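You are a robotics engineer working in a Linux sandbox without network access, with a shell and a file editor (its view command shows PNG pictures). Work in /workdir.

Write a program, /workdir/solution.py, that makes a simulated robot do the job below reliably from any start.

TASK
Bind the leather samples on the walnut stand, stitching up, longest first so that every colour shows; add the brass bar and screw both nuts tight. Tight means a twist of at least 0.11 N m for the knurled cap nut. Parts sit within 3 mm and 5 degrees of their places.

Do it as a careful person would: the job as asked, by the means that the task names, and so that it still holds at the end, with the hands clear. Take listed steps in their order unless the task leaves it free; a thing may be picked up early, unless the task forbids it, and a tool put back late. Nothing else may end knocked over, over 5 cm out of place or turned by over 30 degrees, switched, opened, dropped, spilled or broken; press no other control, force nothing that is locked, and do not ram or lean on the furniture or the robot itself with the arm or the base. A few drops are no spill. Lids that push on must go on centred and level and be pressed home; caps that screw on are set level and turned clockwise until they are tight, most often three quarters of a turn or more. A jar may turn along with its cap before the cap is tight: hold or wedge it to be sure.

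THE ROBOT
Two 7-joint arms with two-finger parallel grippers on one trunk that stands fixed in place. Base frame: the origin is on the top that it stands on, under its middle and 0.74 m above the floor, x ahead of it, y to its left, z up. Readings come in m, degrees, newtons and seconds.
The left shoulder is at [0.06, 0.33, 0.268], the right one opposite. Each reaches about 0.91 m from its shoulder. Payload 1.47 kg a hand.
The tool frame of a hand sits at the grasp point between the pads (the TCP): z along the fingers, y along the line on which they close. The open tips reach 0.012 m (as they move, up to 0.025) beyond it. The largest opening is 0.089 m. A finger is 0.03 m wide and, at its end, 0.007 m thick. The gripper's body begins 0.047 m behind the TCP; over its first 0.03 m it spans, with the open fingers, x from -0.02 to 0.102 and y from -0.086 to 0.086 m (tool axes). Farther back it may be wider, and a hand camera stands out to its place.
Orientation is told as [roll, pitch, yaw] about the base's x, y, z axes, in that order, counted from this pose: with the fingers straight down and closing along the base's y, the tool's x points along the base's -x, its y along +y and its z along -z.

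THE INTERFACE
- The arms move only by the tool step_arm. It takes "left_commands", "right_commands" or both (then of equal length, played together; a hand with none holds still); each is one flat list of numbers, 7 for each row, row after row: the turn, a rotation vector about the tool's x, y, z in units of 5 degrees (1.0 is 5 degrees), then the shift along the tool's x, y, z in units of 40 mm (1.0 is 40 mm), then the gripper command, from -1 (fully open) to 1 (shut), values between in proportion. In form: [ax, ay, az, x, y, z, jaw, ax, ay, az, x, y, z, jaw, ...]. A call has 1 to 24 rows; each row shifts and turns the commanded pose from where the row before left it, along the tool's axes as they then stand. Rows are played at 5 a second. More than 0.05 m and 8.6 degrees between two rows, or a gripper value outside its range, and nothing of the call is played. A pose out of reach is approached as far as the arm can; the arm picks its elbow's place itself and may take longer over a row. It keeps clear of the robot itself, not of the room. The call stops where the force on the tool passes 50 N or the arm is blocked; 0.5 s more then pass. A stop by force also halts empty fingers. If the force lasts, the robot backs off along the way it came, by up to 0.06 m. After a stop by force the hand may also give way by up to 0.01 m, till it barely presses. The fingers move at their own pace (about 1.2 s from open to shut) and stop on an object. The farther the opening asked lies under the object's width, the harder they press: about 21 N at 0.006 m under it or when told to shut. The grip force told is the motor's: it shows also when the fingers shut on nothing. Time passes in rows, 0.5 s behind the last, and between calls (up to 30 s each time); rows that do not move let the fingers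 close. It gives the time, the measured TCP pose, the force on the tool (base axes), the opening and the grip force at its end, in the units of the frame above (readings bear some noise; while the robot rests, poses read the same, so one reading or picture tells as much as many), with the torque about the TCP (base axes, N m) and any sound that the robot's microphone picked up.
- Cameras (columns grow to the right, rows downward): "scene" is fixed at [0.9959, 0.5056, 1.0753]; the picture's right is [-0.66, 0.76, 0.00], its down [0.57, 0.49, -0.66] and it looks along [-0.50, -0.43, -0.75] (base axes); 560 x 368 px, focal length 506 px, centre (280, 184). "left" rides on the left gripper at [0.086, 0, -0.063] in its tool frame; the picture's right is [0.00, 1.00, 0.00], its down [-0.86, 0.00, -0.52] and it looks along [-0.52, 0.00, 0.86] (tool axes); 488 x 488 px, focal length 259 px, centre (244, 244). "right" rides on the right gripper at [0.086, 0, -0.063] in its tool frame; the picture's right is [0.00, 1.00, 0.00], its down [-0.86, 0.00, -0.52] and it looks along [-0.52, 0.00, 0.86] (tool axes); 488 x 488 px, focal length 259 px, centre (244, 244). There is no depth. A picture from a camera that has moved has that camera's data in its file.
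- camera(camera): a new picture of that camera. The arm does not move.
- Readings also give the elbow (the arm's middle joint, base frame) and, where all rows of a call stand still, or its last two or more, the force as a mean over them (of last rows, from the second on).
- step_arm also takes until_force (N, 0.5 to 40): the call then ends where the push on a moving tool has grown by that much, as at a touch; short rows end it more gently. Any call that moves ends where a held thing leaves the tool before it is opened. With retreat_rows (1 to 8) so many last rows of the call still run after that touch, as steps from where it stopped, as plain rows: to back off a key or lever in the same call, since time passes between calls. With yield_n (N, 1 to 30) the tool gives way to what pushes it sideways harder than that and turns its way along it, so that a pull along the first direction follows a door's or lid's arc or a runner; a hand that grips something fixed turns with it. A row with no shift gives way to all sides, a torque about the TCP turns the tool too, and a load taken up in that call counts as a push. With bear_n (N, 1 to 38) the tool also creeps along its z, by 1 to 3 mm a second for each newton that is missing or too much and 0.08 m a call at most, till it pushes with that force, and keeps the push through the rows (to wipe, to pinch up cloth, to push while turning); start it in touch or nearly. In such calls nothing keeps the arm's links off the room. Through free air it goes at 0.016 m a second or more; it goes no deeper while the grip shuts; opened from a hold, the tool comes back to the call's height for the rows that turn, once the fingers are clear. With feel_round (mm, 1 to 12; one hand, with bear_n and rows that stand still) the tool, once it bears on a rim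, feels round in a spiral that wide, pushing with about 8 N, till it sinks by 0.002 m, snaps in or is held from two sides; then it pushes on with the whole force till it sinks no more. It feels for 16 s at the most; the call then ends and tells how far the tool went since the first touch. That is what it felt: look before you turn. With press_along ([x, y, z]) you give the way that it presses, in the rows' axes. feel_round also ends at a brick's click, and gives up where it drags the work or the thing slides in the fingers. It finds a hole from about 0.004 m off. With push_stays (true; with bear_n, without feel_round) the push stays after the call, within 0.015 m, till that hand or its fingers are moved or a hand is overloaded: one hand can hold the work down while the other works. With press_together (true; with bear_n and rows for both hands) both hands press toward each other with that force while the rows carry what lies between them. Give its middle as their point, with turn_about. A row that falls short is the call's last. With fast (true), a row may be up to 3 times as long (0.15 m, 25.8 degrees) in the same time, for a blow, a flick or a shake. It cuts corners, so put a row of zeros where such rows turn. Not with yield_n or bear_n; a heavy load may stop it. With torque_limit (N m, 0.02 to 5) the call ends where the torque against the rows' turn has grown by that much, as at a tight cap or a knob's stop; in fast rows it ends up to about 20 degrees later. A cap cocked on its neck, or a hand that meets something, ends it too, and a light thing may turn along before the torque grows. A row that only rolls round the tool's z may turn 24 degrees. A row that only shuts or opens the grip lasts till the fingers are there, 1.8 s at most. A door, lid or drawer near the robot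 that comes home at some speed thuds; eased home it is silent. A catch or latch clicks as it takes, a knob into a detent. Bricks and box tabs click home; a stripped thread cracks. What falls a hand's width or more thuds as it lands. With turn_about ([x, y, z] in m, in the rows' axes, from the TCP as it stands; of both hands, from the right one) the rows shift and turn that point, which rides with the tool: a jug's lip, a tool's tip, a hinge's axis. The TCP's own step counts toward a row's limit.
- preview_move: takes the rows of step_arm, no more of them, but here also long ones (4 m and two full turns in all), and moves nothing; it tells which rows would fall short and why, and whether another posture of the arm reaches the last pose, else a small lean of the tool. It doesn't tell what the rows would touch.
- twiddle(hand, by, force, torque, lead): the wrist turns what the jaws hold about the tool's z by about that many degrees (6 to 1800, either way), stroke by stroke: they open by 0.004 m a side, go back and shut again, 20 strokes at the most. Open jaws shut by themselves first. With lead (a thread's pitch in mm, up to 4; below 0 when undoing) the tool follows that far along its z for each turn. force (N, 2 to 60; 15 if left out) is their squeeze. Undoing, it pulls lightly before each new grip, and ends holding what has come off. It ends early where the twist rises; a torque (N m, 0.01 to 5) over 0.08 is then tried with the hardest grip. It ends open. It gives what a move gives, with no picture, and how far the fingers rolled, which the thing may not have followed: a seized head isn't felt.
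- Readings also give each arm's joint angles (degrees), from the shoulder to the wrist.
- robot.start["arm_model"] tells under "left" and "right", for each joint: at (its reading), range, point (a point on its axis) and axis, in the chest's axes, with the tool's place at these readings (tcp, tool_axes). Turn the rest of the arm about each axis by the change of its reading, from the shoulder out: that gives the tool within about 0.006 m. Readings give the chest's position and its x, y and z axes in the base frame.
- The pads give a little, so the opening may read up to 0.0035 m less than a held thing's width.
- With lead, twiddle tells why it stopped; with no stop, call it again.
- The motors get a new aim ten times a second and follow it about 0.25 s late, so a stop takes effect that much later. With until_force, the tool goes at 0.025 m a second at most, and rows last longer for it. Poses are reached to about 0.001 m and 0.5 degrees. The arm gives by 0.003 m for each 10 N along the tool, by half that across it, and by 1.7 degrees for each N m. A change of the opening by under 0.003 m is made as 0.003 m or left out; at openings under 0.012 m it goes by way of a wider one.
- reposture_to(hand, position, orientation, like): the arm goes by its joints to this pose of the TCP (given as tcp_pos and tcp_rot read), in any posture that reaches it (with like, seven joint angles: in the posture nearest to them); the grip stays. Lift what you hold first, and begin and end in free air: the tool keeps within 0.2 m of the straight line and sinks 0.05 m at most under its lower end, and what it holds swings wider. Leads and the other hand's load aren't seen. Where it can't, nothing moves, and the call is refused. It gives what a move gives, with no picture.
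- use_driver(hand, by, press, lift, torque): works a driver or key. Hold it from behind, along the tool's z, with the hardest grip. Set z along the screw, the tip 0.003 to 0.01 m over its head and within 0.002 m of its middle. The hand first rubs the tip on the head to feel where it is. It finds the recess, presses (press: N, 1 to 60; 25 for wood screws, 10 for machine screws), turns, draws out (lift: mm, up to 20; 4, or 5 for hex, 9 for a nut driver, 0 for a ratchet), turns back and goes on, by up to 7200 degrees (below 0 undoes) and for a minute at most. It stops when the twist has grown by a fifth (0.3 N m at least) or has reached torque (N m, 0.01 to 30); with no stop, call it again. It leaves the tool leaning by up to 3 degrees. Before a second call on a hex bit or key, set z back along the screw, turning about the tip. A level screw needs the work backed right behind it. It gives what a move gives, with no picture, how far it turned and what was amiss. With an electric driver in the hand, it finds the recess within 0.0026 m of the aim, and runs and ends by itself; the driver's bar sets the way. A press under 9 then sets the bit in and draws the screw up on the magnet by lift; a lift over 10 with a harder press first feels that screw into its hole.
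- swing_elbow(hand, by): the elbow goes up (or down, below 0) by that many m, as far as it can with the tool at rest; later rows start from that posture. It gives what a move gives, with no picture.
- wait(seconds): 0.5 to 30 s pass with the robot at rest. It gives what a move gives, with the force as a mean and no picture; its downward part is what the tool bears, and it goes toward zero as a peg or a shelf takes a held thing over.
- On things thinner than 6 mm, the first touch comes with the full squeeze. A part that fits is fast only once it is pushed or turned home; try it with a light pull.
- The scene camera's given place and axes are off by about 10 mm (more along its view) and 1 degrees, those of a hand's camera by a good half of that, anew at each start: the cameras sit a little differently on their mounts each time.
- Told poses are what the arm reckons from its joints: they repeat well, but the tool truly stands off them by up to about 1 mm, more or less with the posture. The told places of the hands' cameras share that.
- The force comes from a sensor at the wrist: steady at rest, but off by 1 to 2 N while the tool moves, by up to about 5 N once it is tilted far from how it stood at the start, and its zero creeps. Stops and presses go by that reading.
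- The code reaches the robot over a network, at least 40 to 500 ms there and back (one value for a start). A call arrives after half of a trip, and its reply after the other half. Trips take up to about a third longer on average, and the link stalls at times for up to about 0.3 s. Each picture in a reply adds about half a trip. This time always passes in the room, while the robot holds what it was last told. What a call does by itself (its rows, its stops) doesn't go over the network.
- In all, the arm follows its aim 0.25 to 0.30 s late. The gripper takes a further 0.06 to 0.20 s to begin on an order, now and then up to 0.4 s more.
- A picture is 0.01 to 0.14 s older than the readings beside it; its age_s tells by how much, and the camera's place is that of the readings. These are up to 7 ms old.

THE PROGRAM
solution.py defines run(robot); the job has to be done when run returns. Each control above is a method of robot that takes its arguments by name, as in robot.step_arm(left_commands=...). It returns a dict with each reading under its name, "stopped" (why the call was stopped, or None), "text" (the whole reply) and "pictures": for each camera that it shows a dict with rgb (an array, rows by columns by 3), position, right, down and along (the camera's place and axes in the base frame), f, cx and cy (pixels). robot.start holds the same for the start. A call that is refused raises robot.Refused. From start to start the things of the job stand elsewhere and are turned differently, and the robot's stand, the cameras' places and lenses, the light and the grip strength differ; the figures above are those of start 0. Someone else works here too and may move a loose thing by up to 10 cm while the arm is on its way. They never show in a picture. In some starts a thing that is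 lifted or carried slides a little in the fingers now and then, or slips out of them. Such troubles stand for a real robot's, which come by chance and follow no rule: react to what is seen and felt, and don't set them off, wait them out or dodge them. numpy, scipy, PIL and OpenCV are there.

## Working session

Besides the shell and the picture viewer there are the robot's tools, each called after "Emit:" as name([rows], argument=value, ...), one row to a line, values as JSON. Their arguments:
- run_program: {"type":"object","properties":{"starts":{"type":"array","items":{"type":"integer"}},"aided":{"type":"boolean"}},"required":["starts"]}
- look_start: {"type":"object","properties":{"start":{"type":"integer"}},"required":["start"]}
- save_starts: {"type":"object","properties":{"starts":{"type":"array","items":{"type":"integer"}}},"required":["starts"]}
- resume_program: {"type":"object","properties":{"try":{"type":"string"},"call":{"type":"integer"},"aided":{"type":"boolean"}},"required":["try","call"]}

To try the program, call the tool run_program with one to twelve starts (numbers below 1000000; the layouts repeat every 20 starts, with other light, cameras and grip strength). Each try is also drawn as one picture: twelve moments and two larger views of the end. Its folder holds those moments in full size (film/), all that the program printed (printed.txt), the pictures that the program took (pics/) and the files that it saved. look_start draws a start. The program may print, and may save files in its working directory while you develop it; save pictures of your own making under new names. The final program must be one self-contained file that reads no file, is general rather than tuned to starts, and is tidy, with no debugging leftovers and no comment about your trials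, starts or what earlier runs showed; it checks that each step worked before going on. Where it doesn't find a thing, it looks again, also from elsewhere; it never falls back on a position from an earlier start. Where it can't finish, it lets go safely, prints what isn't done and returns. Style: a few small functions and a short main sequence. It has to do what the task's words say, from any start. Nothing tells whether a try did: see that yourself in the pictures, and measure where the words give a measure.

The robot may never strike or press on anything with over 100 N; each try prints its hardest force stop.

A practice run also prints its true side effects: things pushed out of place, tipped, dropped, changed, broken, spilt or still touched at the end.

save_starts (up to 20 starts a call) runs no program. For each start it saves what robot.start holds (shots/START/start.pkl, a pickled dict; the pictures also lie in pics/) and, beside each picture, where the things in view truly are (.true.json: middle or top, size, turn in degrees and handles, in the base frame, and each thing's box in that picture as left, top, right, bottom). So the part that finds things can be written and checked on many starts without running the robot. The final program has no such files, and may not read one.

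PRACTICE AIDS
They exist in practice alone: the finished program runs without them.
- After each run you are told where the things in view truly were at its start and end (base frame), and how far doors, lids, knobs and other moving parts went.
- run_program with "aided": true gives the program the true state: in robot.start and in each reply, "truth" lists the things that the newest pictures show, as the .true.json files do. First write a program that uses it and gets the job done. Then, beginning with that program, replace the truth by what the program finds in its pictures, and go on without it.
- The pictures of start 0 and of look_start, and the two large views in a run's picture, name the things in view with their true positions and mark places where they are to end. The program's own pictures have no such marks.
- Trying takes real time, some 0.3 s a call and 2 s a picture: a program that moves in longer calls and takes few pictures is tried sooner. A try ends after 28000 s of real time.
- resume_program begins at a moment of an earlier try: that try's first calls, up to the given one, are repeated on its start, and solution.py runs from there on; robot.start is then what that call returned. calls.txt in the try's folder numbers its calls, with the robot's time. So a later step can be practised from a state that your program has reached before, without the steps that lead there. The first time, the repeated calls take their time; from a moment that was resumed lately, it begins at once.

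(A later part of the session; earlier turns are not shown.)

```bash
cd /workdir; wc -l src/*.py; cat src/a_geom.py src/b_shapes.py src/c_view.py
```

```text
  156 src/a_geom.py
   75 src/b_shapes.py
  115 src/c_view.py
  149 src/d_arm.py
  121 src/e_find.py
  103 src/f_brass.py
   96 src/g_parts.py
  174 src/h_bench.py
  292 src/i_job.py
 1281 total
"""Bind the leather samples on the walnut stand, add the brass bar and screw both nuts tight.

Lengths are in metres, angles in degrees and poses are 4 x 4 matrices. The frame of a sample or
of the bar lies on its top face between the holes, that of the stand on the table between the
posts; x runs toward the free end and z points up. A nut's frame lies in the mouth of its bore.
"""
import copy
import functools
import itertools

import cv2
import numpy as np
from scipy.spatial.transform import Rotation

HOLE_Y, HOLE_RADIUS, HOLE_INSET = 0.018, 0.0034, 0.014
SAMPLE_LENGTHS = np.linspace(0.152, 0.053, 10)
SAMPLE_WIDTH, SAMPLE_THICK, SAMPLE_REST = 0.054, 0.005, 0.021
SEAM_INSET, STITCH_PITCH, STITCHED = 0.004, 0.00365, 0.01
BAR_WIDTH, BAR_THICK = 0.022, 0.008
BOARD_LENGTH, BOARD_WIDTH, BOARD_THICK = 0.31, 0.232, 0.008
STAND_BACK, STAND_FRONT, STAND_HALF, STAND_TOP = -0.0298, 0.1597, 0.0448, 0.0183
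POST_TOP, POST_RADIUS, THREAD_RADIUS, THREAD_LENGTH = 0.0874, 0.0025, 0.0029, 0.010
NUT_RADIUS, NUT_HEIGHT = 0.0085, 0.014
FULLY_OPEN, FINGER_HALF = 0.0888, 0.0162


class Trouble(Exception):
    """A step did not work out."""


# ---------------------------------------------------------------- poses and boxes

def pose(rotation=np.eye(3), position=(0, 0, 0)):
    result = np.eye(4)
    result[:3, :3], result[:3, 3] = rotation, position
    return result


def shift(x=0.0, y=0.0, z=0.0):
    return pose(position=(x, y, z))


def turn(x=0.0, y=0.0, z=0.0):
    return pose(cv2.Rodrigues(np.radians([x, y, z]))[0])


def inv(frame):
    return np.linalg.inv(frame)


def carry(frame, points):
    return np.asarray(points) @ frame[:3, :3].T + frame[:3, 3]


def unit(vectors):
    return vectors / (np.linalg.norm(vectors, axis=-1, keepdims=True) + 1e-12)


def wrap(angle):
    return (angle + 180) % 360 - 180


def turn_between(first, second):
    """The rotation vector from one pose to another, in the axes of the first."""
    return Rotation.from_matrix(first[:3, :3].T @ second[:3, :3]).as_rotvec(degrees=True)


def distance(first, second):
    return np.linalg.norm(first[:3, 3] - second[:3, 3])


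def heading(frame):
    return np.degrees(np.arctan2(frame[1, 0], frame[0, 0]))


def tilt(frame):
    return np.degrees(np.arccos(np.clip(frame[2, 2], -1, 1)))


def lean(frame):
    """The shortest turn that takes the vertical to the frame's z."""
    return unit(np.cross((0, 0, 1), frame[:3, 2] + (1e-9, 0, 0))) * tilt(frame)


def levelled(frame):
    return pose((turn(*-lean(frame)) @ frame)[:3, :3], frame[:3, 3])


HERE, DOWN = np.eye(4), turn(y=180)
TURNED_OVER = shift(z=-SAMPLE_THICK) @ turn(x=180)
CAMERA = shift(0.086, 0, -0.0635) @ turn(y=-31.13) @ turn(z=90)


class Box:
    def __init__(self, frame, x, y, z):
        low, high = np.sort([x, y, z]).T
        self.frame, self.half = frame @ shift(*(low + high) / 2), (high - low) / 2

    def moved(self, frame, grown=0.0):
        box = copy.copy(self)
        box.frame, box.half = frame @ self.frame, self.half + grown
        return box

    def corners(self):
        return carry(self.frame, self.half * list(itertools.product((-1, 1), repeat=3)))

    def hides(self, eye, points, margin):
        """Which points lie behind the box, seen from the eye."""
        back = inv(self.frame)
        eye = carry(back, eye)
        rays = carry(back, points) - eye + 1e-12
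        cuts = np.stack([(side * (self.half + margin) - eye) / rays for side in (-1, 1)])
        enter, leave = cuts.min(0).max(-1), cuts.max(0).min(-1)
        return (enter < leave) & (enter < 1) & (leave > 0)


def headroom(boxes, others, margin=0.0):
    """How far the boxes have to rise to stay clear of the others; below zero, how far they may sink."""
    frames = np.array([(box.frame, other.frame) for box in boxes for other in others])
    halves = np.array([(box.half, other.half) for box in boxes for other in others]).reshape(-1, 6, 1)
    edges = frames[:, :, :3, :3].transpose(0, 1, 3, 2).reshape(-1, 6, 3)
    crossed = np.cross(edges[:, :3, None], edges[:, None, 3:]).reshape(-1, 9, 3)
    axes = unit(np.concatenate([edges, crossed + (0, 0, 1e-9)], 1))
    apart, slope = axes @ (frames[:, 0] - frames[:, 1])[:, :3, 3:], axes[..., 2:]
    apart = np.where(abs(slope) < 1e-3, abs(apart), apart * np.sign(slope))
    overlap = abs(axes @ edges.transpose(0, 2, 1)) @ halves + margin - apart
    return (overlap / np.maximum(abs(slope), 1e-6)).min(1).max()


def lowest(boxes):
    return min(box.corners()[:, 2].min() for box in boxes)


def finger_reach(opening):
    """How far the finger tips stand beyond the TCP; they swing on parallel links."""
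    return np.sqrt(0.055 ** 2 - (opening / 2 - 0.0089) ** 2) - 0.0298


@functools.lru_cache
def hand_shape(opening):
    tip, gap = finger_reach(opening), opening / 2
    boxes = [Box(HERE, (0.07, 0.104), (-0.024, 0.024), (-0.12, -0.049)),
             Box(HERE, (-0.02, 0.04), (-0.052, 0.052), (-0.2, -0.047)),
             Box(HERE, (-0.04, 0), (-0.05, 0.05), (-0.2, -0.077)),
             Box(HERE, (-0.058, 0), (-0.03, 0.03), (-0.2, -0.077))]
    for side in (-1, 1):
        boxes += [Box(HERE, (-half, half), (side * gap, side * (gap + thick)), (tip - 0.1, tip - short))
                  for half, thick, short in ((FINGER_HALF, 0.007, 0), (0.009, 0.013, 0.008), (0.018, 0.03, 0.045), (0.018, 0.041, 0.06))]
    return boxes


def hand_boxes(tool, opening):
    """The hand as boxes, its camera first."""
    return [box.moved(tool) for box in hand_shape(opening)]


# ---------------------------------------------------------------- outlines
# An outline gives, for an eye in the thing's frame, the points and directions of its clear edges.

def line(start, end, spacing=0.003):
    start, end = np.array(start, float), np.array(end, float)
    points = np.linspace(start, end, 2 + int(np.linalg.norm(end - start) / spacing))
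    return np.hstack([points, np.tile(unit(end - start), (len(points), 1))])


def arc(centre, radius, first, last, count):
    angles = np.radians(np.linspace(first, last, count))
    cos, sin, zero = np.cos(angles), np.sin(angles), np.zeros(count)
    return np.hstack([centre + radius * np.c_[cos, sin, zero], np.c_[-sin, cos, zero]])


def rim(back, front, half, z, corner):
    """The straight parts of a rectangle with round corners, anticlockwise."""
    return np.vstack([line((back + corner, -half, z), (front - corner, -half, z), 0.004),
                      line((front, corner - half, z), (front, half - corner, z)),
                      line((front - corner, half, z), (back + corner, half, z), 0.004),
                      line((back, half - corner, z), (back, corner - half, z))])


def slab_edges(top, thick, eye):
    """The upper rim where it stands free, and both rims where the side shows broadly."""
    rays = eye - top[:, :3]
    outward = np.cross(top[:, 3:], (0, 0, 1))
    side = thick * (unit(rays) * outward).sum(1) / np.linalg.norm(rays, axis=1)
    return top[side < 0.001], top[side > 0.012], top[side > 0.012] - (0, 0, thick, 0, 0, 0)


def hole_edges():
    return np.vstack([arc((0, y, 0), HOLE_RADIUS, 0, 340, 18) for y in (-HOLE_Y, HOLE_Y)])


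def sample_outline(length):
    top = rim(-HOLE_INSET, length - HOLE_INSET, SAMPLE_WIDTH / 2, 0, 0.007)
    top = top[top[:, 4] < 0.5]
    return lambda eye: np.vstack([hole_edges(), *slab_edges(top, SAMPLE_THICK, eye)[:2]])


def bar_outline(eye):
    free, _, foot = slab_edges(rim(-BAR_WIDTH / 2, BAR_WIDTH / 2, SAMPLE_WIDTH / 2, 0, 0.004), BAR_THICK, eye)
    return np.vstack([hole_edges(), free, foot])


def board_outline(eye):
    return rim(-BOARD_LENGTH / 2, BOARD_LENGTH / 2, BOARD_WIDTH / 2, BOARD_THICK, 0.004)[::2]


def stand_outline(eye):
    free, _, foot = slab_edges(rim(STAND_BACK, STAND_FRONT, STAND_HALF, STAND_TOP, 0.005), 0.015, eye)
    edges = [free, foot]
    for post in np.array([(0, -HOLE_Y, 0), (0, HOLE_Y, 0)]):
        away = (post - eye) * (1, 1, 0)
        facing = np.degrees(np.arctan2(away[1], away[0]))
        edges.append(arc(post + (0, 0, POST_TOP), 0.002, facing - 30, facing + 30, 5))
        for side in np.cross(unit(away), [(0, 0, 1), (0, 0, -1)]):
            for radius, low, high in ((POST_RADIUS, 0.04, POST_TOP - THREAD_LENGTH - 0.003),
                                      (THREAD_RADIUS, POST_TOP - THREAD_LENGTH + 0.002, POST_TOP - 0.002)):
                edges.append(line(post + radius * side + (0, 0, low), post + radius * side + (0, 0, high)))
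    return np.vstack(edges)


def finger_outline(eye):
    tip, edges = finger_reach(FULLY_OPEN), []
    for side in (-1, 1):
        pad = side * (FULLY_OPEN / 2 + 0.00006)
        edges += [line((0.0162, pad + side * 0.0067, tip - 0.004), (0.0162, pad + side * 0.0067, tip - 0.011), 0.0015),
                  line((0.0149, pad + side * 0.003, tip - 0.0017), (0.0149, pad + side * 0.0055, tip - 0.0017), 0.001),
                  line((-0.009, pad, tip - 0.00185), (0.009, pad, tip - 0.00185)),
                  line((-0.0143, pad, tip - 0.007), (-0.0143, pad, tip - 0.036))]
    return np.vstack(edges)


# ---------------------------------------------------------------- pictures

class View:
    """A picture of a hand camera, with the pose that the hand had."""

    def __init__(self, picture, arm):
        axes = np.column_stack([picture["right"], picture["down"], picture["along"]])
        self.tool = pose(Rotation.from_matrix(axes).as_matrix() @ CAMERA[:3, :3].T, arm.tool[:3, 3])
        self.image = cv2.GaussianBlur(picture["rgb"].astype(np.float32), (0, 0), 0.6)
        self.plain = cv2.morphologyEx(self.image, cv2.MORPH_OPEN, cv2.getStructuringElement(cv2.MORPH_ELLIPSE, (5, 5)))
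        self.focal, self.centre = picture["f"], np.array([picture["cx"], picture["cy"]]) - 0.5
        self.arm = arm
        self.blockers = hand_boxes(self.tool, arm.opening)[1:]

    @property
    def camera(self):
        return self.tool @ self.arm.mount

    def project(self, points):
        local = carry(inv(self.camera), points)
        return self.centre + self.focal * local[..., :2] / np.maximum(local[..., 2:], 1e-3)

    def rays(self, pixels):
        return np.c_[(pixels - self.centre) / self.focal, np.ones(len(pixels))] @ self.camera[:3, :3].T

    def on_level(self, pixels, z):
        rays, eye = self.rays(pixels), self.camera[:3, 3]
        return eye + rays * (z - eye[2]) / np.minimum(rays[:, 2:], -0.1)

    def shows(self, points, blockers=()):
        pixels, eye = self.project(points), self.camera[:3, 3]
        seen = (abs(pixels - self.centre) < self.centre - 6).all(-1)
        for box in self.blockers:
            seen &= ~box.hides(eye, points, 0.0015)
        for box in blockers:
            seen &= ~box.hides(eye, points, 0.0008)
        return seen

    def colours(self, pixels):
        return cv2.remap(self.plain, pixels.astype(np.float32), None, cv2.INTER_LINEAR, borderMode=cv2.BORDER_REPLICATE)

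    def edges_of(self, outline, frame, blockers=()):
        """The edge points of a thing that show here, with their pixels and the normals there."""
        edges = outline(carry(inv(frame), self.camera[:3, 3]))
        edges = edges[self.shows(carry(frame, edges[:, :3]), blockers)]
        pixels = self.project(carry(frame, edges[:, :3]))
        along = unit(self.project(carry(frame, edges[:, :3] + 1e-4 * edges[:, 3:])) - pixels)
        return edges[:, :3], pixels, along[:, ::-1] * (1, -1)

    def slopes(self, pixels, normals, reach):
        """How fast the colour changes along each normal, in steps of half a pixel."""
        steps = np.arange(-reach - 1, reach + 1.01, 0.5)
        across = pixels[:, None] + normals[:, None] * steps[:, None]
        along = normals[:, None, ::-1] * (1, -1)
        profile = sum(self.colours(across + k * along) for k in (-1, 0, 1)) / 3
        return steps[1:-1], np.linalg.norm(profile[:, 2:] - profile[:, :-2], axis=2)


def edge_equations(view, outline, frame, reach, blockers):
    """For each edge point: how it moves with the pose, where the edge truly is, and how clearly."""
    points, pixels, normals = view.edges_of(outline, frame, blockers)
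    if not len(points):
        return np.zeros((0, 8))
    steps, slopes = view.slopes(pixels, normals, reach)
    peak = 1 + (slopes * np.exp(-0.4 * (steps / reach) ** 2))[:, 1:-1].argmax(1)
    before, at, after = (slopes[np.arange(len(peak)), peak + k] for k in (-1, 0, 1))
    offset = steps[peak] + np.clip(0.25 * (before - after) / np.minimum(before - 2 * at + after, -1e-6), -0.5, 0.5)
    clarity = np.clip((at - 3) / 12, 0, 1) * (at >= np.maximum(before, after))
    moved = np.stack([view.project(carry(frame, points + 1e-5 * axis)) - pixels for axis in np.eye(3)], 2)
    by_shift = (moved * normals[:, :, None]).sum(1) / 1e-5
    return np.c_[np.radians(np.cross(points, by_shift)), by_shift, offset, clarity]


def fit(views, outline, guess, freedom, blockers=(), reaches=(5, 4, 3, 2, 1.5, 1.5)):
    """The pose near the guess that lays the outline on the pictures' edges, and the share that lies so.

    freedom tells how far the guess may be off: three turns and three shifts in the thing's axes."""
    frame, stiffness = guess, 1 / np.maximum(freedom, 1e-7) ** 2
    for reach in reaches:
        table = np.vstack([edge_equations(view, outline, frame, reach, blockers) for view in views])
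        if len(table) < 12:
            return guess, 0.0
        rates, offsets, clarity = table[:, :6], table[:, 6], table[:, 7]
        so_far, step = np.r_[turn_between(guess, frame), (inv(guess) @ frame)[:3, 3]], np.zeros(6)
        for _ in range(6):
            weighted = rates.T * (clarity / (1 + ((offsets - rates @ step) / (0.25 * reach)) ** 2))
            step = np.linalg.solve(weighted @ rates + np.diag(stiffness), weighted @ offsets - stiffness * so_far)
        frame = frame @ shift(*step[3:]) @ turn(*step[:3])
    return frame, np.mean((abs(offsets - rates @ step) < 0.8) & (clarity > 0.15))


def search(views, outline, guess, spans, step, blockers=()):
    """The best of a grid of shifts along the thing's axes, as a start for fit."""
    shifts = np.array(list(itertools.product(*[step * np.arange(-round(span / step), round(span / step) + 1) for span in spans])))
    score = np.zeros(len(shifts))
    for view in views:
        points, _, normals = view.edges_of(outline, guess, blockers)
        if len(points):
            pixels = view.project(carry(guess, points + shifts[:, None]))
            change = np.linalg.norm(view.colours(pixels + 1.5 * normals) - view.colours(pixels - 1.5 * normals), axis=2)
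            score += np.sqrt(change).sum(1)
    return guess @ shift(*shifts[score.argmax()])


def best(results):
    return max(results, key=lambda result: result[1], default=(None, 0.0))


def refit(views, outline, frame, freedom, blockers=()):
    """Like fit, for a thing that may have shifted by some millimetres."""
    shifted = search(views, outline, frame, np.multiply(freedom[3:], 1.6), 0.001, blockers)
    (far, support), near = (fit(views, outline, guess, freedom, blockers) for guess in (shifted, frame))
    return best([near, (far, support - 0.05)])
```

```bash
cd /workdir; cat src/d_arm.py src/e_find.py
```

```text
# ---------------------------------------------------------------- arms

JOINTS_LOW, JOINTS_HIGH = (-160, -100, -160, 35, -160, 18, -168), (160, 100, 160, 172, 160, 160, 168)


class Arm:
    def __init__(self, robot, side):
        self.robot, self.side, self.mount = robot, side, CAMERA
        self.sense = 1 if side == "left" else -1
        self.model = {key: np.array(value) for key, value in robot.start["arm_model"][side].items()}
        self.chest = robot.start["chest position"]
        self.shoulder = self.model["point"][0] + self.chest
        self.home = shift(*self.shoulder) @ turn(z=40 * self.sense) @ shift(0.4, 0, 0.05) @ turn(z=40 * self.sense) @ DOWN
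        self.read(robot.start)
        self.aim, self.jaw, self.stopped = self.tool, -1.0, None
        self.load, self.held = None, None

    def read(self, reply):
        angles = Rotation.from_euler("xyz", reply[self.side + "_tcp_rot"], degrees=True)
        self.tool = pose(angles.as_matrix(), reply[self.side + "_tcp_pos"]) @ DOWN
        self.opening = reply[self.side + "_gripper_width"]
        self.joints = np.array(reply[self.side + "_joint angles"])
        return reply

    def call(self, control, **arguments):
        try:
            return getattr(self.robot, control)(**arguments)
        except self.robot.Refused as refusal:
            raise Trouble(f"{control} was refused: {refusal}") from None

    def use(self, skill, **arguments):
        """Calls one of the robot's own skills; tells why it stopped."""
        reply = self.read(self.call(skill, hand=self.side, **arguments))
        self.aim = self.tool
        return reply["stopped"] or ""

    def polar(self, point):
        x, y, _ = point - self.shoulder
        return np.array([np.hypot(x, y), np.degrees(np.arctan2(y, x)), point[2]])

    def bearing(self, tool):
        return self.polar(carry(tool, (0, 0, -0.2)))[1]

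    def winding(self, tool, middle=180):
        """How far the wrist is rolled from one of its stops; the other lies at 360."""
        return middle + wrap(self.sense * (heading(levelled(tool @ DOWN)) - self.bearing(tool)) - middle)

    def chain(self, joints):
        """The tool's pose at these joint angles, and a point and the direction of each axis."""
        frame, points, axes = shift(*self.chest), [], []
        for angle, point, axis in zip(joints - self.model["at"], self.model["point"], self.model["axis"]):
            points.append(carry(frame, point))
            axes.append(frame[:3, :3] @ axis)
            frame = frame @ shift(*point) @ turn(*angle * axis) @ shift(*-point)
        return frame @ pose(self.model["tool_axes"].T, self.model["tcp"]), np.array(points), np.array(axes)

    def comfortable(self, path):
        """Whether the arm, moving its joints as little as it can, stays well inside its limits
        along the path, with the elbow up, away from the wall and from the pole."""
        joints = self.joints
        tool, points, axes = self.chain(joints)
        for goal in path:
            for _ in range(2):
                rates = np.vstack([np.cross(axes, tool[:3, 3] - points).T, axes.T])
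                error = np.r_[(goal - tool)[:3, 3], np.radians(tool[:3, :3] @ turn_between(tool, goal))]
                joints = joints + np.degrees(rates.T @ np.linalg.solve(rates @ rates.T + 1e-5 * np.eye(6), error))
                tool, points, axes = self.chain(joints)
            links = np.vstack([np.linspace(points[k], points[k + 1], 8) for k in (1, 3, 5)])
            if (distance(tool, goal) > 0.003 or (joints < JOINTS_LOW).any() or (joints > JOINTS_HIGH).any()
                    or points[3, 0] < -0.04 or points[3, 2] < 0.33 or np.hypot(*links[:, :2].T).min() < 0.09):
                return False
        return True

    def sweep(self, start, goal):
        """Poses that lead round the shoulder to the goal, rolling the way that the wrist allows."""
        def coordinates(tool):
            winding = self.winding(tool, self.joints[6] + 180 if tool is self.aim else 180)
            return np.r_[self.polar(tool[:3, 3]), lean(tool @ DOWN), self.bearing(tool) + self.sense * winding]

        first, last = coordinates(start), coordinates(goal)
        count = 2 + int(np.max(abs(last - first) / (0.025, 2.5, 0.025, 6, 6, 6, 7)))
        return [shift(*self.shoulder[:2]) @ turn(z=bearing) @ shift(radius, 0, z) @ turn(z=-bearing) @ turn(*leaning) @ turn(z=roll) @ DOWN
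                for radius, bearing, z, *leaning, roll in np.linspace(first, last, count)]

    def rows(self, goals, step, angle_step=8.4):
        rows, last = [], self.aim
        for goal in goals:
            angle, way = turn_between(last, goal), goal[:3, 3] - last[:3, 3]
            count = 1 + int(max(np.linalg.norm(way) / step, np.linalg.norm(angle) / angle_step))
            for k in range(count):
                axes = (last @ turn(*angle * k / count))[:3, :3]
                rows.append([*angle / count / 5, *axes.T @ way / count / 0.04, self.jaw])
            last = goal
        return np.array(rows)

    def can_follow(self, path):
        rows = self.rows(path[::-1][::1 + len(path) // 23][::-1], 1, 180)
        reply = self.call("preview_move", **{self.side + "_commands": rows.ravel().tolist()})
        return "every row is in reach" in reply["text"]

    def move(self, *goals, step=0.045, **options):
        """Goes straight from pose to pose; tells whether the last one was reached."""
        rows = self.rows(goals, step)
        for first in range(0, len(rows), 24):
            commands = {self.side + "_commands": rows[first:first + 24].ravel().tolist()}
            reply = self.read(self.call("step_arm", **commands, **options))
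            self.stopped = reply["stopped"] or "out of reach" in reply["text"]
            if self.stopped:
                break
        self.aim = self.tool if self.stopped else goals[-1]
        return not self.stopped

    def settle(self, goal):
        self.move(goal)
        self.rest()
        self.move(goal)

    def lower(self, goal, force=3, step=0.002):
        """Goes gently toward the goal until it is there or touches something."""
        return self.move(goal, step=step, until_force=force)

    def park(self):
        """Rises and goes home by the joints, which also brings back the plain elbow-up posture."""
        self.move(shift(z=max(0, POST_TOP + 0.06 - lowest(hand_boxes(self.aim, self.opening)))) @ self.aim)
        angles = Rotation.from_matrix((self.home @ DOWN)[:3, :3]).as_euler("xyz", degrees=True)
        like = [-self.sense * self.bearing(self.home), -15, 0, 120, 0, 75, self.winding(self.home) - 180]
        self.use("reposture_to", position=self.home[:3, 3].tolist(), orientation=angles.tolist(), like=like)

    def open_to(self, opening):
        self.jaw = float(np.clip(1 - 2 * opening / FULLY_OPEN, -1, 1))

    def grip(self, opening):
        self.open_to(opening)
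        self.move(self.aim)

    def has(self, part):
        return abs(self.opening - part.width) < 0.002

    def rest(self):
        """Lets the arm settle, and draws the reckoned aim toward where the tool truly stands."""
        self.read(self.call("wait", seconds=0.5))
        drift = 0.4 * (inv(self.aim) @ self.tool)[:3, 3]
        self.aim = self.aim @ shift(*drift) @ turn(*0.4 * turn_between(self.aim, self.tool))

    def look(self):
        self.rest()
        return View(self.call("camera", camera=self.side)["pictures"][self.side], self)


# ---------------------------------------------------------------- finding things

@functools.lru_cache(16)
def patches(view):
    """The corners of a picture's evenly coloured areas that have four of them."""
    shades = cv2.GaussianBlur(np.log(view.plain + 12), (0, 0), 0.7)
    slope = np.linalg.norm(np.gradient(2 * shades - 1.4 * shades.mean(2, keepdims=True), axis=(0, 1)), axis=(0, 3))
    found = []
    for limit in (0.02, 0.035, 0.06):
        _, seeds = cv2.connectedComponents((slope < limit).astype(np.uint8), connectivity=4)
        grown = cv2.watershed(view.plain.astype(np.uint8), seeds.copy())
        for label in 1 + np.flatnonzero(np.bincount(seeds.ravel())[1:] > 400):
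            hull = cv2.convexHull(cv2.findNonZero((grown == label).astype(np.uint8))).astype(np.float32)
            corners = cv2.approxPolyN(hull, 4).reshape(4, 2) if len(hull) > 4 else None
            if corners is not None and cv2.contourArea(hull) > 0.9 * cv2.contourArea(corners):
                found.append(corners.astype(float))
    return found


def rectangles(views, length, width):
    """The poses, the most level first, in which a rectangle of this size would show as one of the patches."""
    model, found = np.array([(1, 1, 0), (1, -1, 0), (-1, -1, 0), (-1, 1, 0)]) * (length / 2, width / 2, 0), []
    for view in views:
        for corners, first in itertools.product(patches(view), (0, 1)):
            seen = (np.roll(corners, first, 0) - view.centre) / view.focal
            _, turns, places, errors = cv2.solvePnPGeneric(model, seen, np.eye(3), None, flags=cv2.SOLVEPNP_IPPE)
            for turned, place, error in zip(turns, places, np.ravel(errors) * view.focal):
                middle = view.camera @ pose(cv2.Rodrigues(turned)[0], place.ravel())
                if error < 2 and tilt(middle) < 45 and -0.01 < middle[2, 3] < POST_TOP:
                    found += [(tilt(middle) + 8 * error, middle @ turn(z=yaw)) for yaw in (0, 180)]
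    return [middle for _, middle in sorted(found, key=lambda item: item[0])]


def fit_plate(views, outline, guess):
    """Fits a flat thing that may lie aslant, but takes it as level where the pictures allow that."""
    frame, support = fit(views, outline, guess, (6, 6, 4, 0.005, 0.005, 0.005))
    if tilt(frame) < 8:
        level = fit(views, outline, levelled(frame), (0, 0, 3, 0.005, 0.005, 0.005))
        return best([level, (frame, support - 0.08)])
    return frame, support


def distinct(guesses):
    """The first few of the guesses that differ."""
    kept = []
    for guess in guesses:
        if all(distance(guess, other) > 0.006 or abs(guess - other).max() > 0.1 for other in kept):
            kept.append(guess)
    return kept[:24]


def find_stand(views):
    guesses = [shift(*middle[:2, 3]) @ turn(z=heading(middle)) @ shift(-(STAND_FRONT + STAND_BACK) / 2)
               for middle in rectangles(views, STAND_FRONT - STAND_BACK, 2 * STAND_HALF)]
    return best(fit(views, stand_outline, guess, (0, 0, 3, 0.005, 0.005, 0.003)) for guess in distinct(guesses))


def has_length(views, frame, length):
    """Whether some patch, laid on the frame's plane, is a sample of this length."""
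    wanted = np.array([(-HOLE_INSET, -SAMPLE_WIDTH / 2), (length - HOLE_INSET, SAMPLE_WIDTH / 2)])
    for view in views:
        eye = carry(inv(frame), view.camera[:3, 3])
        for corners in patches(view):
            rays = view.rays(corners) @ frame[:3, :3]
            points = np.sort((eye - rays * eye[2] / rays[:, 2:])[:, :2], axis=0)
            if abs(points.reshape(2, 2, 2).mean(1) - wanted).max() < 0.004:
                return True
    return False


def find_sample(views, length, taken):
    """The sample of this length, wherever it lies, leaving aside the frames that are taken."""
    def free(frame):
        return all(distance(frame, other) > 0.015 for other in taken)

    guesses = [middle @ shift(HOLE_INSET - length / 2) for middle in rectangles(views, length, SAMPLE_WIDTH)]
    results = [fit_plate(views, sample_outline(length), guess) for guess in distinct(filter(free, guesses))]
    return best(result for result in results if free(result[0]) and has_length(views, result[0], length))


def stitching(view, frame, length):
    """How strongly the dashes of a seam show along the free end and along the two sides."""
    end, side, strengths = length - HOLE_INSET - SEAM_INSET, SAMPLE_WIDTH / 2 - SEAM_INSET, []
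    for first, last in (((end, -0.019, 0), (end, 0.019, 0)), ((0.013, side, 0), (end, side, 0)), ((0.013, -side, 0), (end, -side, 0))):
        seam = line(first, last, 0.0004)
        points = carry(frame, seam[:, :3] + np.cross(seam[:, 3:], (0, 0, 1)) * np.linspace(-0.0015, 0.0015, 7)[:, None, None])
        shades = np.log(cv2.remap(view.image, view.project(points).astype(np.float32), None, cv2.INTER_LINEAR) + 15)
        weights = np.hanning(len(seam)) * view.shows(points[3])
        wave = weights * np.exp(2j * np.pi * np.linalg.norm(seam[:, :3] - first, axis=1) / STITCH_PITCH)
        swing = np.linalg.norm(abs((wave - weights * wave.sum() / (weights.sum() + 1e-9)) @ shades), axis=1)
        strengths.append(2 * swing.max() / max(weights.sum(), 0.4 * len(seam)))
    return np.array(strengths)


def find_board(views, middles):
    """The board under these samples."""
    yaw = np.median([heading(middle) % 180 - 180 * (heading(middle) % 180 > 90) for middle in middles])
    guess = shift(*np.mean(middles, 0)[:2, 3]) @ turn(z=yaw)
    guess = search(views, board_outline, guess, (0.04, 0.06, 0), 0.002)
    return fit(views, board_outline, guess, (0, 0, 1, 0.005, 0.005, 0))


def fit_mount(arm, views, freedom, span=0.0):
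    """Places the hand's camera by the open fingers, which show in each of its pictures."""
    own = [copy.copy(view) for view in views]
    for view in own:
        view.tool, view.blockers = np.eye(4), []
    guess = search(own, finger_outline, np.eye(4), (span,) * 3, 0.0012)
    arm.mount = inv(fit(own, finger_outline, guess, (*freedom, 0.01, 0.01, 0.01))[0]) @ arm.mount


def level_mount(arm, views, stand, blockers):
    """Turns the hand's camera until the stand is level in its pictures."""
    stand = search(views, stand_outline, stand, (0.006, 0.006, 0), 0.001, blockers)
    for _ in range(2):
        leaning, _ = fit(views, stand_outline, stand, (2, 2, 3, 0.005, 0.005, 0.005), blockers)
        arm.mount = turn(*-views[0].tool[:3, :3].T @ lean(leaning)) @ arm.mount
        fit_mount(arm, views, (0, 0, 0.6))
    return fit(views, stand_outline, stand, (0, 0, 3, 0.005, 0.005, 0.005), blockers)
```

```bash
cd /workdir; cat src/f_brass.py src/g_parts.py
```

```text
# ---------------------------------------------------------------- finding brass

COMPASS = arc((0, 0, 0), 1, 0, 352.5, 48)[:, :2]
NUT_POINTS = np.vstack([arc((0, 0, z - NUT_HEIGHT / 2), radius, 0, 345, 24)[:, :3] for radius, z in
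                        ((NUT_RADIUS, 0), (NUT_RADIUS, 0.01), (0.0073, 0.0119), (0.0033, 0.0134), (0, NUT_HEIGHT))])
NUT_TURNS = np.array([turn(z=yaw) @ turn(y=tip) for tip in range(0, 181, 15) for yaw in range(0, 360, 10) if tip % 180 or not yaw])


def brass_blobs(view):
    """The convex outlines of a picture's brass-coloured areas."""
    red, green, blue = view.image.transpose(2, 0, 1) + 4
    mask = (blue / np.percentile(blue / green, 85) < 0.56 * green) & (red > 0.95 * green) & (red < 2 * green)
    mask = cv2.morphologyEx(mask.astype(np.uint8), cv2.MORPH_OPEN, np.ones((3, 3)))
    contours, _ = cv2.findContours(mask, cv2.RETR_EXTERNAL, cv2.CHAIN_APPROX_NONE)
    return [cv2.convexHull(contour)[:, 0].astype(float) for contour in contours if len(contour) > 20]


def box_round(view, blob, z):
    """An upright box round the thing that shows as this blob and has its middle at this height."""
    middle, size, angle = cv2.minAreaRect(view.on_level(blob, z)[:, :2].astype(np.float32))
    (width, length), angle = sorted(size), angle + 90 * (size[0] < size[1])
    return Box(shift(*middle, z) @ turn(z=angle), (-length / 2, length / 2), (-width / 2, width / 2), (-0.009, 0.009))


def boxes_near(view, point, within):
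    """The boxes round the blobs that lie near the point, the nearest first."""
    boxes = [box_round(view, blob, point[2]) for blob in brass_blobs(view)]
    boxes = [box for box in boxes if distance(box.frame, shift(*point)) < within and box.half[1] > 0.003]
    return sorted(boxes, key=lambda box: distance(box.frame, shift(*point)))


def brass_spots(views, ground, known):
    """Boxes round whatever is of brass, lies on the ground and is not one of the known things."""
    found, spots = [], []
    for view in views:
        eye = view.camera[:3, 3]
        for blob in brass_blobs(view):
            ray = view.on_level(np.tile((blob.min(0) + blob.max(0)) / 2, (101, 1)), np.linspace(0.1, 0, 101)[:, None])
            landed = np.any([box.hides(eye, ray, 0) | box.hides(eye, ray - (0, 0, 0.007), 0) for box in ground], 0)
            point = ray[landed.argmax()]
            if landed.any() and not any(box.hides(eye, point, 0.003) for box in known):
                cut_off = abs(blob - view.centre).max() > view.centre[0] - 2
                found.append((cut_off - unit(eye - point)[2], box_round(view, blob, point[2])))
    for _, box in sorted(found, key=lambda item: item[0]):
        if box.half[1] > 0.004 and box.half[0] < 0.04 and not any(headroom([box], [spot]) > 0 for spot in spots):
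            spots.append(box)
    return spots


def nut_silhouettes(view, middle, turns):
    """For each turn of a nut near the middle: how well it matches the picture, and at which pixel."""
    shades = np.log(view.image + 6)
    shades = np.dstack([shades[..., 1] - shades[..., 2], shades[..., :2].mean(2)])
    centre = view.project(middle)
    reach = ((view.project(middle + NUT_POINTS @ turns[:, :3, :3].transpose(0, 2, 1)) - centre) @ COMPASS.T).max(1)
    radii = reach[:, None] / np.maximum(COMPASS @ COMPASS.T, 1e-6)
    normals, edge = COMPASS[radii.argmin(2)][:, None], (radii.min(2)[..., None] * COMPASS)[:, None]
    chosen = np.tile(np.r_[centre, 0], (len(turns), 1))
    for shifts, sizes in ((range(-4, 5), [0]), ((-0.4, 0, 0.4), (-0.5, 0, 0.7))):
        tries = chosen[:, None] + list(itertools.product(shifts, shifts, sizes))
        pixels = [edge + tries[:, :, None, :2] + (tries[:, :, None, 2:] + side) * normals for side in (-1, 1)]
        inner, outer = (cv2.remap(shades, side.reshape(len(turns), -1, 2).astype(np.float32), None, cv2.INTER_LINEAR) for side in pixels)
        yellower, brighter = np.moveaxis((inner - outer).reshape(len(turns), -1, len(COMPASS), 2), 3, 0)
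        yellower = np.maximum(yellower, 0)
        scores = np.sqrt(yellower * (abs(brighter) + yellower)).clip(0, 0.9).mean(2)
        chosen = tries[np.arange(len(turns)), scores.argmax(1)]
    return scores.max(1), chosen[:, :2]


def bore_darkness(view, frame, offset):
    """How much darker it is inside the bore's mouth than round it, where that faces the camera."""
    if unit(view.camera[:3, 3] - frame[:3, 3]) @ frame[:3, 2] > -0.35:
        return 0.12
    inner, outer = (view.colours(view.project(carry(frame, arc((0, 0, -NUT_HEIGHT / 2), radius, 0, 345, 24)[:, :3]))[None] + offset)
                    for radius in (0.0022, 0.0045))
    return np.clip(np.median(np.log((outer[..., :2].sum(2) + 12) / (inner[..., :2].sum(2) + 12))), 0, 0.3)


def fit_nut(views, point, turns=NUT_TURNS):
    """The pose of the nut whose middle is near the point, and how clearly it shows."""
    scores, rays = 0.01 * np.isin(np.round(turns[:, 2, 2], 2), (-1, 0, 1)), []
    for view in views:
        for box in boxes_near(view, point, 0.02)[:1]:
            middle = box.frame[:3, 3]
            matches, pixels = nut_silhouettes(view, middle, turns)
            bores = [bore_darkness(view, shift(*middle) @ turned, pixel - view.project(middle)) for turned, pixel in zip(turns, pixels)]
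            scores = scores + (matches + 0.3 * (np.array(bores) - 0.12)) / len(views)
            rays.append((view.camera[:3, 3], unit(view.rays(pixels))))
    k = scores.argmax()
    weights = [1e-6 * np.eye(3) + np.diag((0, 0, 0.01))] + [np.eye(3) - np.outer(ray[k], ray[k]) for _, ray in rays]
    places = [point] + [eye for eye, _ in rays]
    middle = np.linalg.solve(sum(weights), sum(weight @ place for weight, place in zip(weights, places)))
    return shift(*middle) @ turns[k] @ shift(z=-NUT_HEIGHT / 2), scores[k]


def fit_bar(views, point):
    tips = [(0, 0), (0, 15), (0, -15), (15, 0), (-15, 0), (30, 0), (-30, 0), (0, 30), (0, -30), (0, 90), (0, -90)]
    guesses = [box.frame @ turn(z=90) @ turn(x=roll) @ turn(y=pitch) @ shift(z=BAR_THICK / 2)
               for view in views for box in boxes_near(view, point, 0.025) if box.half[0] > 0.018 for roll, pitch in tips]
    guesses = [search(views, bar_outline, guess, (0.003, 0.003, 0.003), 0.0015) for guess in guesses]
    return best(fit_plate(views, bar_outline, guess) for guess in distinct(guesses))


# ---------------------------------------------------------------- parts

class Part:
    """A thing to be bound: frame is where it lies, if that is known, and place where it belongs on the stand."""
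    frame, tried = None, False

    def box(self, grown=0.0):
        return self.body.moved(self.frame, grown)

    def holds(self):
        """Each way to take it between the fingers: a cost, the pitch of the hand and the hand's pose on it."""
        for (cost, anchor), yaw, pitch in itertools.product(self.anchors, self.yaws, range(-165, 181, 15)):
            for aside in (0, 0.009, -0.009):
                off_corner = abs(aside - 0.009 * (abs(pitch) > 15))
                depth = (0.005 if pitch else self.bite) - finger_reach(self.width)
                yield cost + 120 * off_corner, pitch, anchor @ turn(z=yaw) @ turn(y=pitch) @ DOWN @ shift(aside, 0, depth)

    def target(self, stand, hold):
        """Its place on the stand, turned as far as it may be to keep the hand's camera toward the robot."""
        frames = [stand @ self.place @ turn(z=spin) for spin in self.spins]
        return min(frames, key=lambda frame: abs(heading(frame @ hold @ DOWN)))


class Plate(Part):
    width, opening, bite, yaws, most_pitch = SAMPLE_WIDTH, 0.066, 0.004, (0, 180), 45


class Sample(Plate):
    spins, thick = (0,), SAMPLE_THICK

    def __init__(self, number):
        self.length = self.size = SAMPLE_LENGTHS[number]
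        self.name, self.outline = f"sample {number + 1}", sample_outline(self.length)
        self.place = shift(z=STAND_TOP + SAMPLE_THICK * (number + 1))
        self.body = Box(HERE, (-HOLE_INSET, self.length - HOLE_INSET), (-self.width / 2, self.width / 2), (-self.thick, 0))
        middle = min(self.length / 2 - HOLE_INSET, 0.055)
        self.anchors = [(30 * abs(x - middle), shift(x, 0, -0.0025)) for x in {middle, 0.002, self.length - 0.03}]

    def find(self, views, taken=()):
        """Looks for it where it was, then everywhere."""
        frame, support = refit(views, self.outline, self.frame, (0, 0, 3, 0.005, 0.005, 0.002)) if self.frame is not None else (None, 0)
        if support < 0.45:
            frame, support = find_sample(views, self.length, taken)
        self.frame = frame if support > 0.4 else None

    def follow(self, view):
        """Finds it again in a picture from just above, and tells from the seams which way up it is."""
        top = self.frame if tilt(self.frame) < 90 else self.frame @ TURNED_OVER
        top, support = fit_plate([view], self.outline, refit([view], self.outline, top, (1, 1, 3, 0.005, 0.005, 0.005))[0])
        self.frame = top if stitching(view, top, self.length).max() > STITCHED else top @ TURNED_OVER
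        return support > 0.35

    def is_on(self, stand, view, blockers):
        return stitching(view, stand @ self.place, self.length)[0] > STITCHED


class Bar(Plate):
    name, spins, thick, size = "the bar", (0, 180), BAR_THICK, SAMPLE_WIDTH
    outline, anchors = staticmethod(bar_outline), [(0, shift(z=-0.0025))]
    place = shift(z=STAND_TOP + len(SAMPLE_LENGTHS) * SAMPLE_THICK + BAR_THICK)
    body = Box(HERE, (-BAR_WIDTH / 2, BAR_WIDTH / 2), (-SAMPLE_WIDTH / 2, SAMPLE_WIDTH / 2), (-BAR_THICK, 0))

    def find(self, views, point):
        frame, support = fit_bar(views, point)
        self.frame, self.views = frame if support > 0.5 else None, views

    def follow(self, view):
        self.frame, support = refit([view], self.outline, self.frame, (1, 1, 3, 0.003, 0.003, 0.001))
        return support > 0.35

    def is_on(self, stand, view, blockers):
        frame, support = fit([view], self.outline, stand @ self.place, (1, 1, 3, 0.002, 0.002, 0.002), blockers)
        return support > 0.35 and distance(frame, stand @ self.place) < 0.003


class Nut(Part):
    width, opening, bite, size, most_pitch = 2 * NUT_RADIUS, 0.03, 0.0025, 2 * NUT_RADIUS, 0
    yaws = spins = range(0, 360, 15)
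    anchors = [(0, shift(z=NUT_HEIGHT / 2))]
    body = Box(HERE, (-NUT_RADIUS, NUT_RADIUS), (-NUT_RADIUS, NUT_RADIUS), (0, NUT_HEIGHT))

    def __init__(self, side):
        self.name, self.place = "the second nut" if side > 0 else "the first nut", Bar.place @ shift(y=side * HOLE_Y)

    def find(self, views, point):
        frame, score = fit_nut(views, point)
        self.frame, self.views = frame if score > 0.33 else None, views

    def follow(self, view):
        middle = self.box().frame[:3, 3]
        self.views = self.views[-2:] + [view]
        turned = pose(fit_nut(self.views, middle)[0][:3, :3])
        self.frame, score = fit_nut([view], middle, turned[None])
        return score > 0.3
```

```bash
cd /workdir; cat src/h_bench.py
```

```text
# ---------------------------------------------------------------- the bench

TABLE = Box(HERE, (-0.04, 0.52), (-0.29, 0.41), (-0.02, 0))
BOARD = Box(HERE, (-BOARD_LENGTH / 2, BOARD_LENGTH / 2), (-BOARD_WIDTH / 2, BOARD_WIDTH / 2), (0, BOARD_THICK))
STAND = Box(HERE, (STAND_BACK, STAND_FRONT), (-STAND_HALF, STAND_HALF), (0, STAND_TOP))
NAME_PLATE = Box(HERE, (STAND_FRONT, STAND_FRONT + 0.001), (-0.03, 0.03), (0.004, 0.014))
POSTS = [Box(shift(y=y), (-0.003, 0.003), (-0.003, 0.003), (0, POST_TOP)) for y in (-HOLE_Y, HOLE_Y)]
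ROBOT = [Box(HERE, (-0.1, 0.08), (-0.028, 0.028), (0, 0.115)), Box(HERE, (-0.025, 0.02), (-0.02, 0.02), (0, 1)),
         Box(HERE, (-0.05, 0.05), (-0.05, 0.05), (0, 0.05))] + [
         Box(shift(0.06, y), (-0.05, 0.05), (-0.05, 0.05), (0, 0.33)) for y in (-0.33, 0.33)]
OUT_OF_BOUNDS = ROBOT + [Box(HERE, (-1, 1), (-1, 1), (-1, 0)), Box(HERE, (-1, -0.045), (-1, 1), (0, 0.15)),
                         Box(HERE, (-1, -0.12), (-1, 1), (0, 1))]
SIDEWAYS = np.array([1, 1, 0])
SURVEY = [shift(x, y, 0.19) @ turn(z=10) @ turn(y=pitch) @ DOWN for x, y, pitch in
          ((0.36, 0.04, 25), (0.33, 0.14, 50), (0.36, 0.2, 25), (0.48, 0.2, 25), (0.47, -0.08, 25), (0.34, -0.14, 25))]


class Bench:
    """The arms, of which one works while the other is parked, and what is known of the things before them."""

    def __init__(self, robot):
        self.arms = [Arm(robot, "left"), Arm(robot, "right")]
        self.arm, self.chance, self.doubt = self.arms[0], np.random.default_rng(0), 0.0
        self.samples = [Sample(number) for number in range(len(SAMPLE_LENGTHS))]
        self.parts = self.samples + [Bar(), Nut(-1), Nut(1)]
        self.stand, self.boards, self.pedestals, self.spots, self.bound = None, [], [], [], []

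    def stack(self):
        return [part.body.moved(self.stand @ part.place) for part in self.bound]

    def ground(self):
        """What things can lie on."""
        stand = [STAND.moved(self.stand)] if self.stand is not None else []
        return [TABLE] + [BOARD.moved(board) for board in self.boards] + self.pedestals + stand + self.stack()

    def posts(self):
        return [post.moved(self.stand) for post in POSTS if self.stand is not None]

    def things(self, but=None):
        """Everything on the table, with a little room round it."""
        loose = [part.box() for part in self.parts if part.frame is not None and part is not but]
        return [box.moved(HERE, 0.0015 * SIDEWAYS) for box in self.ground() + self.posts() + loose + self.spots]

    def route(self, arm, start, goal, opening):
        """The path from start to goal, raised as far as it takes to pass over everything."""
        path, things, heights = arm.sweep(start, goal), self.things(), []
        for tool in path:
            boxes = hand_boxes(tool, opening) + ([arm.load.body.moved(tool @ arm.held)] if arm.load else [])
            heights.append(tool[2, 3] + max(0, headroom(boxes, things, 0.02), headroom(boxes, OUT_OF_BOUNDS)))
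        heights = np.max([heights, heights[:1] + heights[:-1], heights[1:] + heights[-1:]], 0)
        heights = np.minimum(np.maximum.accumulate(heights), np.maximum.accumulate(heights[::-1])[::-1])
        return [shift(z=min(height - tool[2, 3], 0.7)) @ tool for tool, height in zip(path, heights)]

    def travel(self, goal, opening=None):
        """Takes the working arm up, across and down to the goal; an empty hand gets the opening once it is up."""
        arm = self.arm
        path = self.route(arm, arm.aim, goal, opening or arm.opening)
        arrived = max(tool[2, 3] for tool in path) < 0.5 and arm.move(path[0], step=0.02)
        if arrived and opening:
            arm.open_to(opening)
        arrived = arrived and arm.move(*path[1:]) and (distance(path[-1], goal) < 0.001 or arm.move(goal, step=0.02))
        if arm.load and not arm.has(arm.load):
            raise Trouble(f"{arm.load.name} slipped out of the fingers")
        if not arrived:
            raise Trouble(f"the {arm.side} arm did not get through")

    def take_up(self, arm):
        if arm is not self.arm:
            self.arm.park()
            self.arm = arm

    def choose(self, plans, opening):
        """The cheapest of the plans (cost, poses, anything) that an arm can follow; that arm goes to work."""
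        def effort(plan, arm):
            rolling = abs(arm.winding(plan[1][0]) - arm.winding(arm.aim)) / 720
            return plan[0] + rolling + 0.6 * (arm is not self.arm) + self.doubt * self.chance.random()

        arms = [self.arm] if self.arm.load else self.arms
        for plan, arm in sorted(itertools.product(plans, arms), key=lambda pair: effort(*pair)):
            legs = list(zip([arm.aim, *plan[1]], plan[1]))
            if arm.comfortable([tool for leg in legs for tool in arm.sweep(*leg)], strict=False):
                path = [tool for start, goal in legs for tool in self.route(arm, start, goal, opening) + [goal]]
                if arm.comfortable(path):
                    self.take_up(arm)
                    if arm.can_follow(path):
                        return plan
        return None

    def is_free(self, tool, opening, margin):
        return headroom(hand_boxes(tool, opening), self.things() + OUT_OF_BOUNDS, margin) <= 0

    def look_from(self, tool):
        self.travel(tool, FULLY_OPEN)
        return self.arm.look()

    def look_round(self, point, size):
        """Two close pictures of a place, from different sides."""
        plans, views = [], []
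        for reach, pitch, yaw, aside in itertools.product((0.1, 0.15, 0.24), (0, 20, 40), range(0, 360, 30), (0, -0.5, 0.5)):
            tool = turn(z=yaw) @ turn(y=pitch) @ DOWN
            back = -(tool @ CAMERA)[:3, :3] @ unit(np.array([aside, -0.05, 1]))
            tool = shift(*point + (reach + size / 2) * back - (tool @ CAMERA)[:3, 3]) @ tool
            hidden = any(box.hides(point + 0.1 * back, point, 0.008) for box in ROBOT)
            if not hidden and self.is_free(tool, FULLY_OPEN, 0.01):
                plans.append((12 * reach + abs(aside) / 2 + abs(np.degrees(np.arccos(back[2])) - 30) / 15, [tool], back))
        for _ in range(2):
            plan = self.choose(plans, FULLY_OPEN)
            if plan:
                views.append(self.look_from(plan[1][0]))
                plans = [other for other in plans if other[2] @ plan[2] < 0.82]
        return views

    def refit_stand(self, view):
        carried = [self.arm.load.body.moved(view.tool @ self.arm.held)] if self.arm.load else []
        stand, support = refit([view], stand_outline, self.stand, (0, 0, 3, 0.005, 0.005, 0.001), self.stack() + carried)
        if support < 0.3:
            raise Trouble("the stand is not where it was")
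        self.stand = stand

    def calibrate(self, arm):
        """Measures how the arm's camera sits, and with it the stand."""
        self.take_up(arm)
        views = [self.look_from(self.stand @ shift(x, 0, 0.14) @ turn(z=yaw * arm.sense) @ DOWN)
                 for x, yaw in ((0.07, 0), (0.03, 0), (0, 40))]
        fit_mount(arm, views, (0.6, 0.6, 0.6), 0.018)
        stand, support = level_mount(arm, views, self.stand, [])
        if support < 0.4:
            raise Trouble("the stand does not show clearly")
        self.stand = stand

    def survey(self):
        """Finds the stand and every loose thing, each time from a little elsewhere."""
        left, aside = self.arms[0], shift(*self.doubt * self.chance.uniform(-0.02, 0.02, 2))
        self.take_up(left)
        views = [self.look_from(aside @ tool) for tool in SURVEY]
        if not self.boards:
            fit_mount(left, views, (0.6, 0.6, 0.6), 0.018)
        self.find_stand(views)
        if not self.boards:
            for arm in self.arms:
                self.calibrate(arm)
        self.find_parts(views)

    def find_stand(self, views):
        known = self.stand is not None
        stand, support = refit(views, stand_outline, self.stand, (0, 0, 3, 0.005, 0.005, 0), self.stack()) if known else (None, 0)
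        if support < 0.4:
            stand, support = find_stand(views)
        if support < 0.3:
            raise Trouble("the stand is not to be seen")
        self.stand = stand

    def find_parts(self, views):
        taken = [self.stand @ part.place for part in self.bound]
        for sample in sorted(self.samples[len(self.bound):], key=lambda sample: sample.frame is None):
            sample.find(views, taken)
            taken += [sample.frame] if sample.frame is not None else []
        if not self.boards:
            self.find_boards(views)
        for part in self.parts[len(self.samples):]:
            part.frame = None
        known = [sample.box() for sample in self.samples if sample.frame is not None] + self.stack()
        self.spots = brass_spots(views, self.ground(), known + self.posts() + [NAME_PLATE.moved(self.stand)])

    def find_boards(self, views):
        if any(sample.frame is None for sample in self.samples):
            raise Trouble("not all samples are to be seen")
        middles = [shift(*sample.box().frame[:2, 3]) @ turn(z=heading(sample.frame)) for sample in self.samples]
        for side in (1, -1):
            self.boards.append(find_board(views, [middle for middle in middles if side * (middle - self.stand)[1, 3] > 0])[0])
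        self.pedestals = [Box(middle, (0.008 - length / 2, length / 2 - 0.008), (-0.012, 0.012), (0, SAMPLE_REST - SAMPLE_THICK))
                          for middle, length in zip(middles, SAMPLE_LENGTHS)]
```

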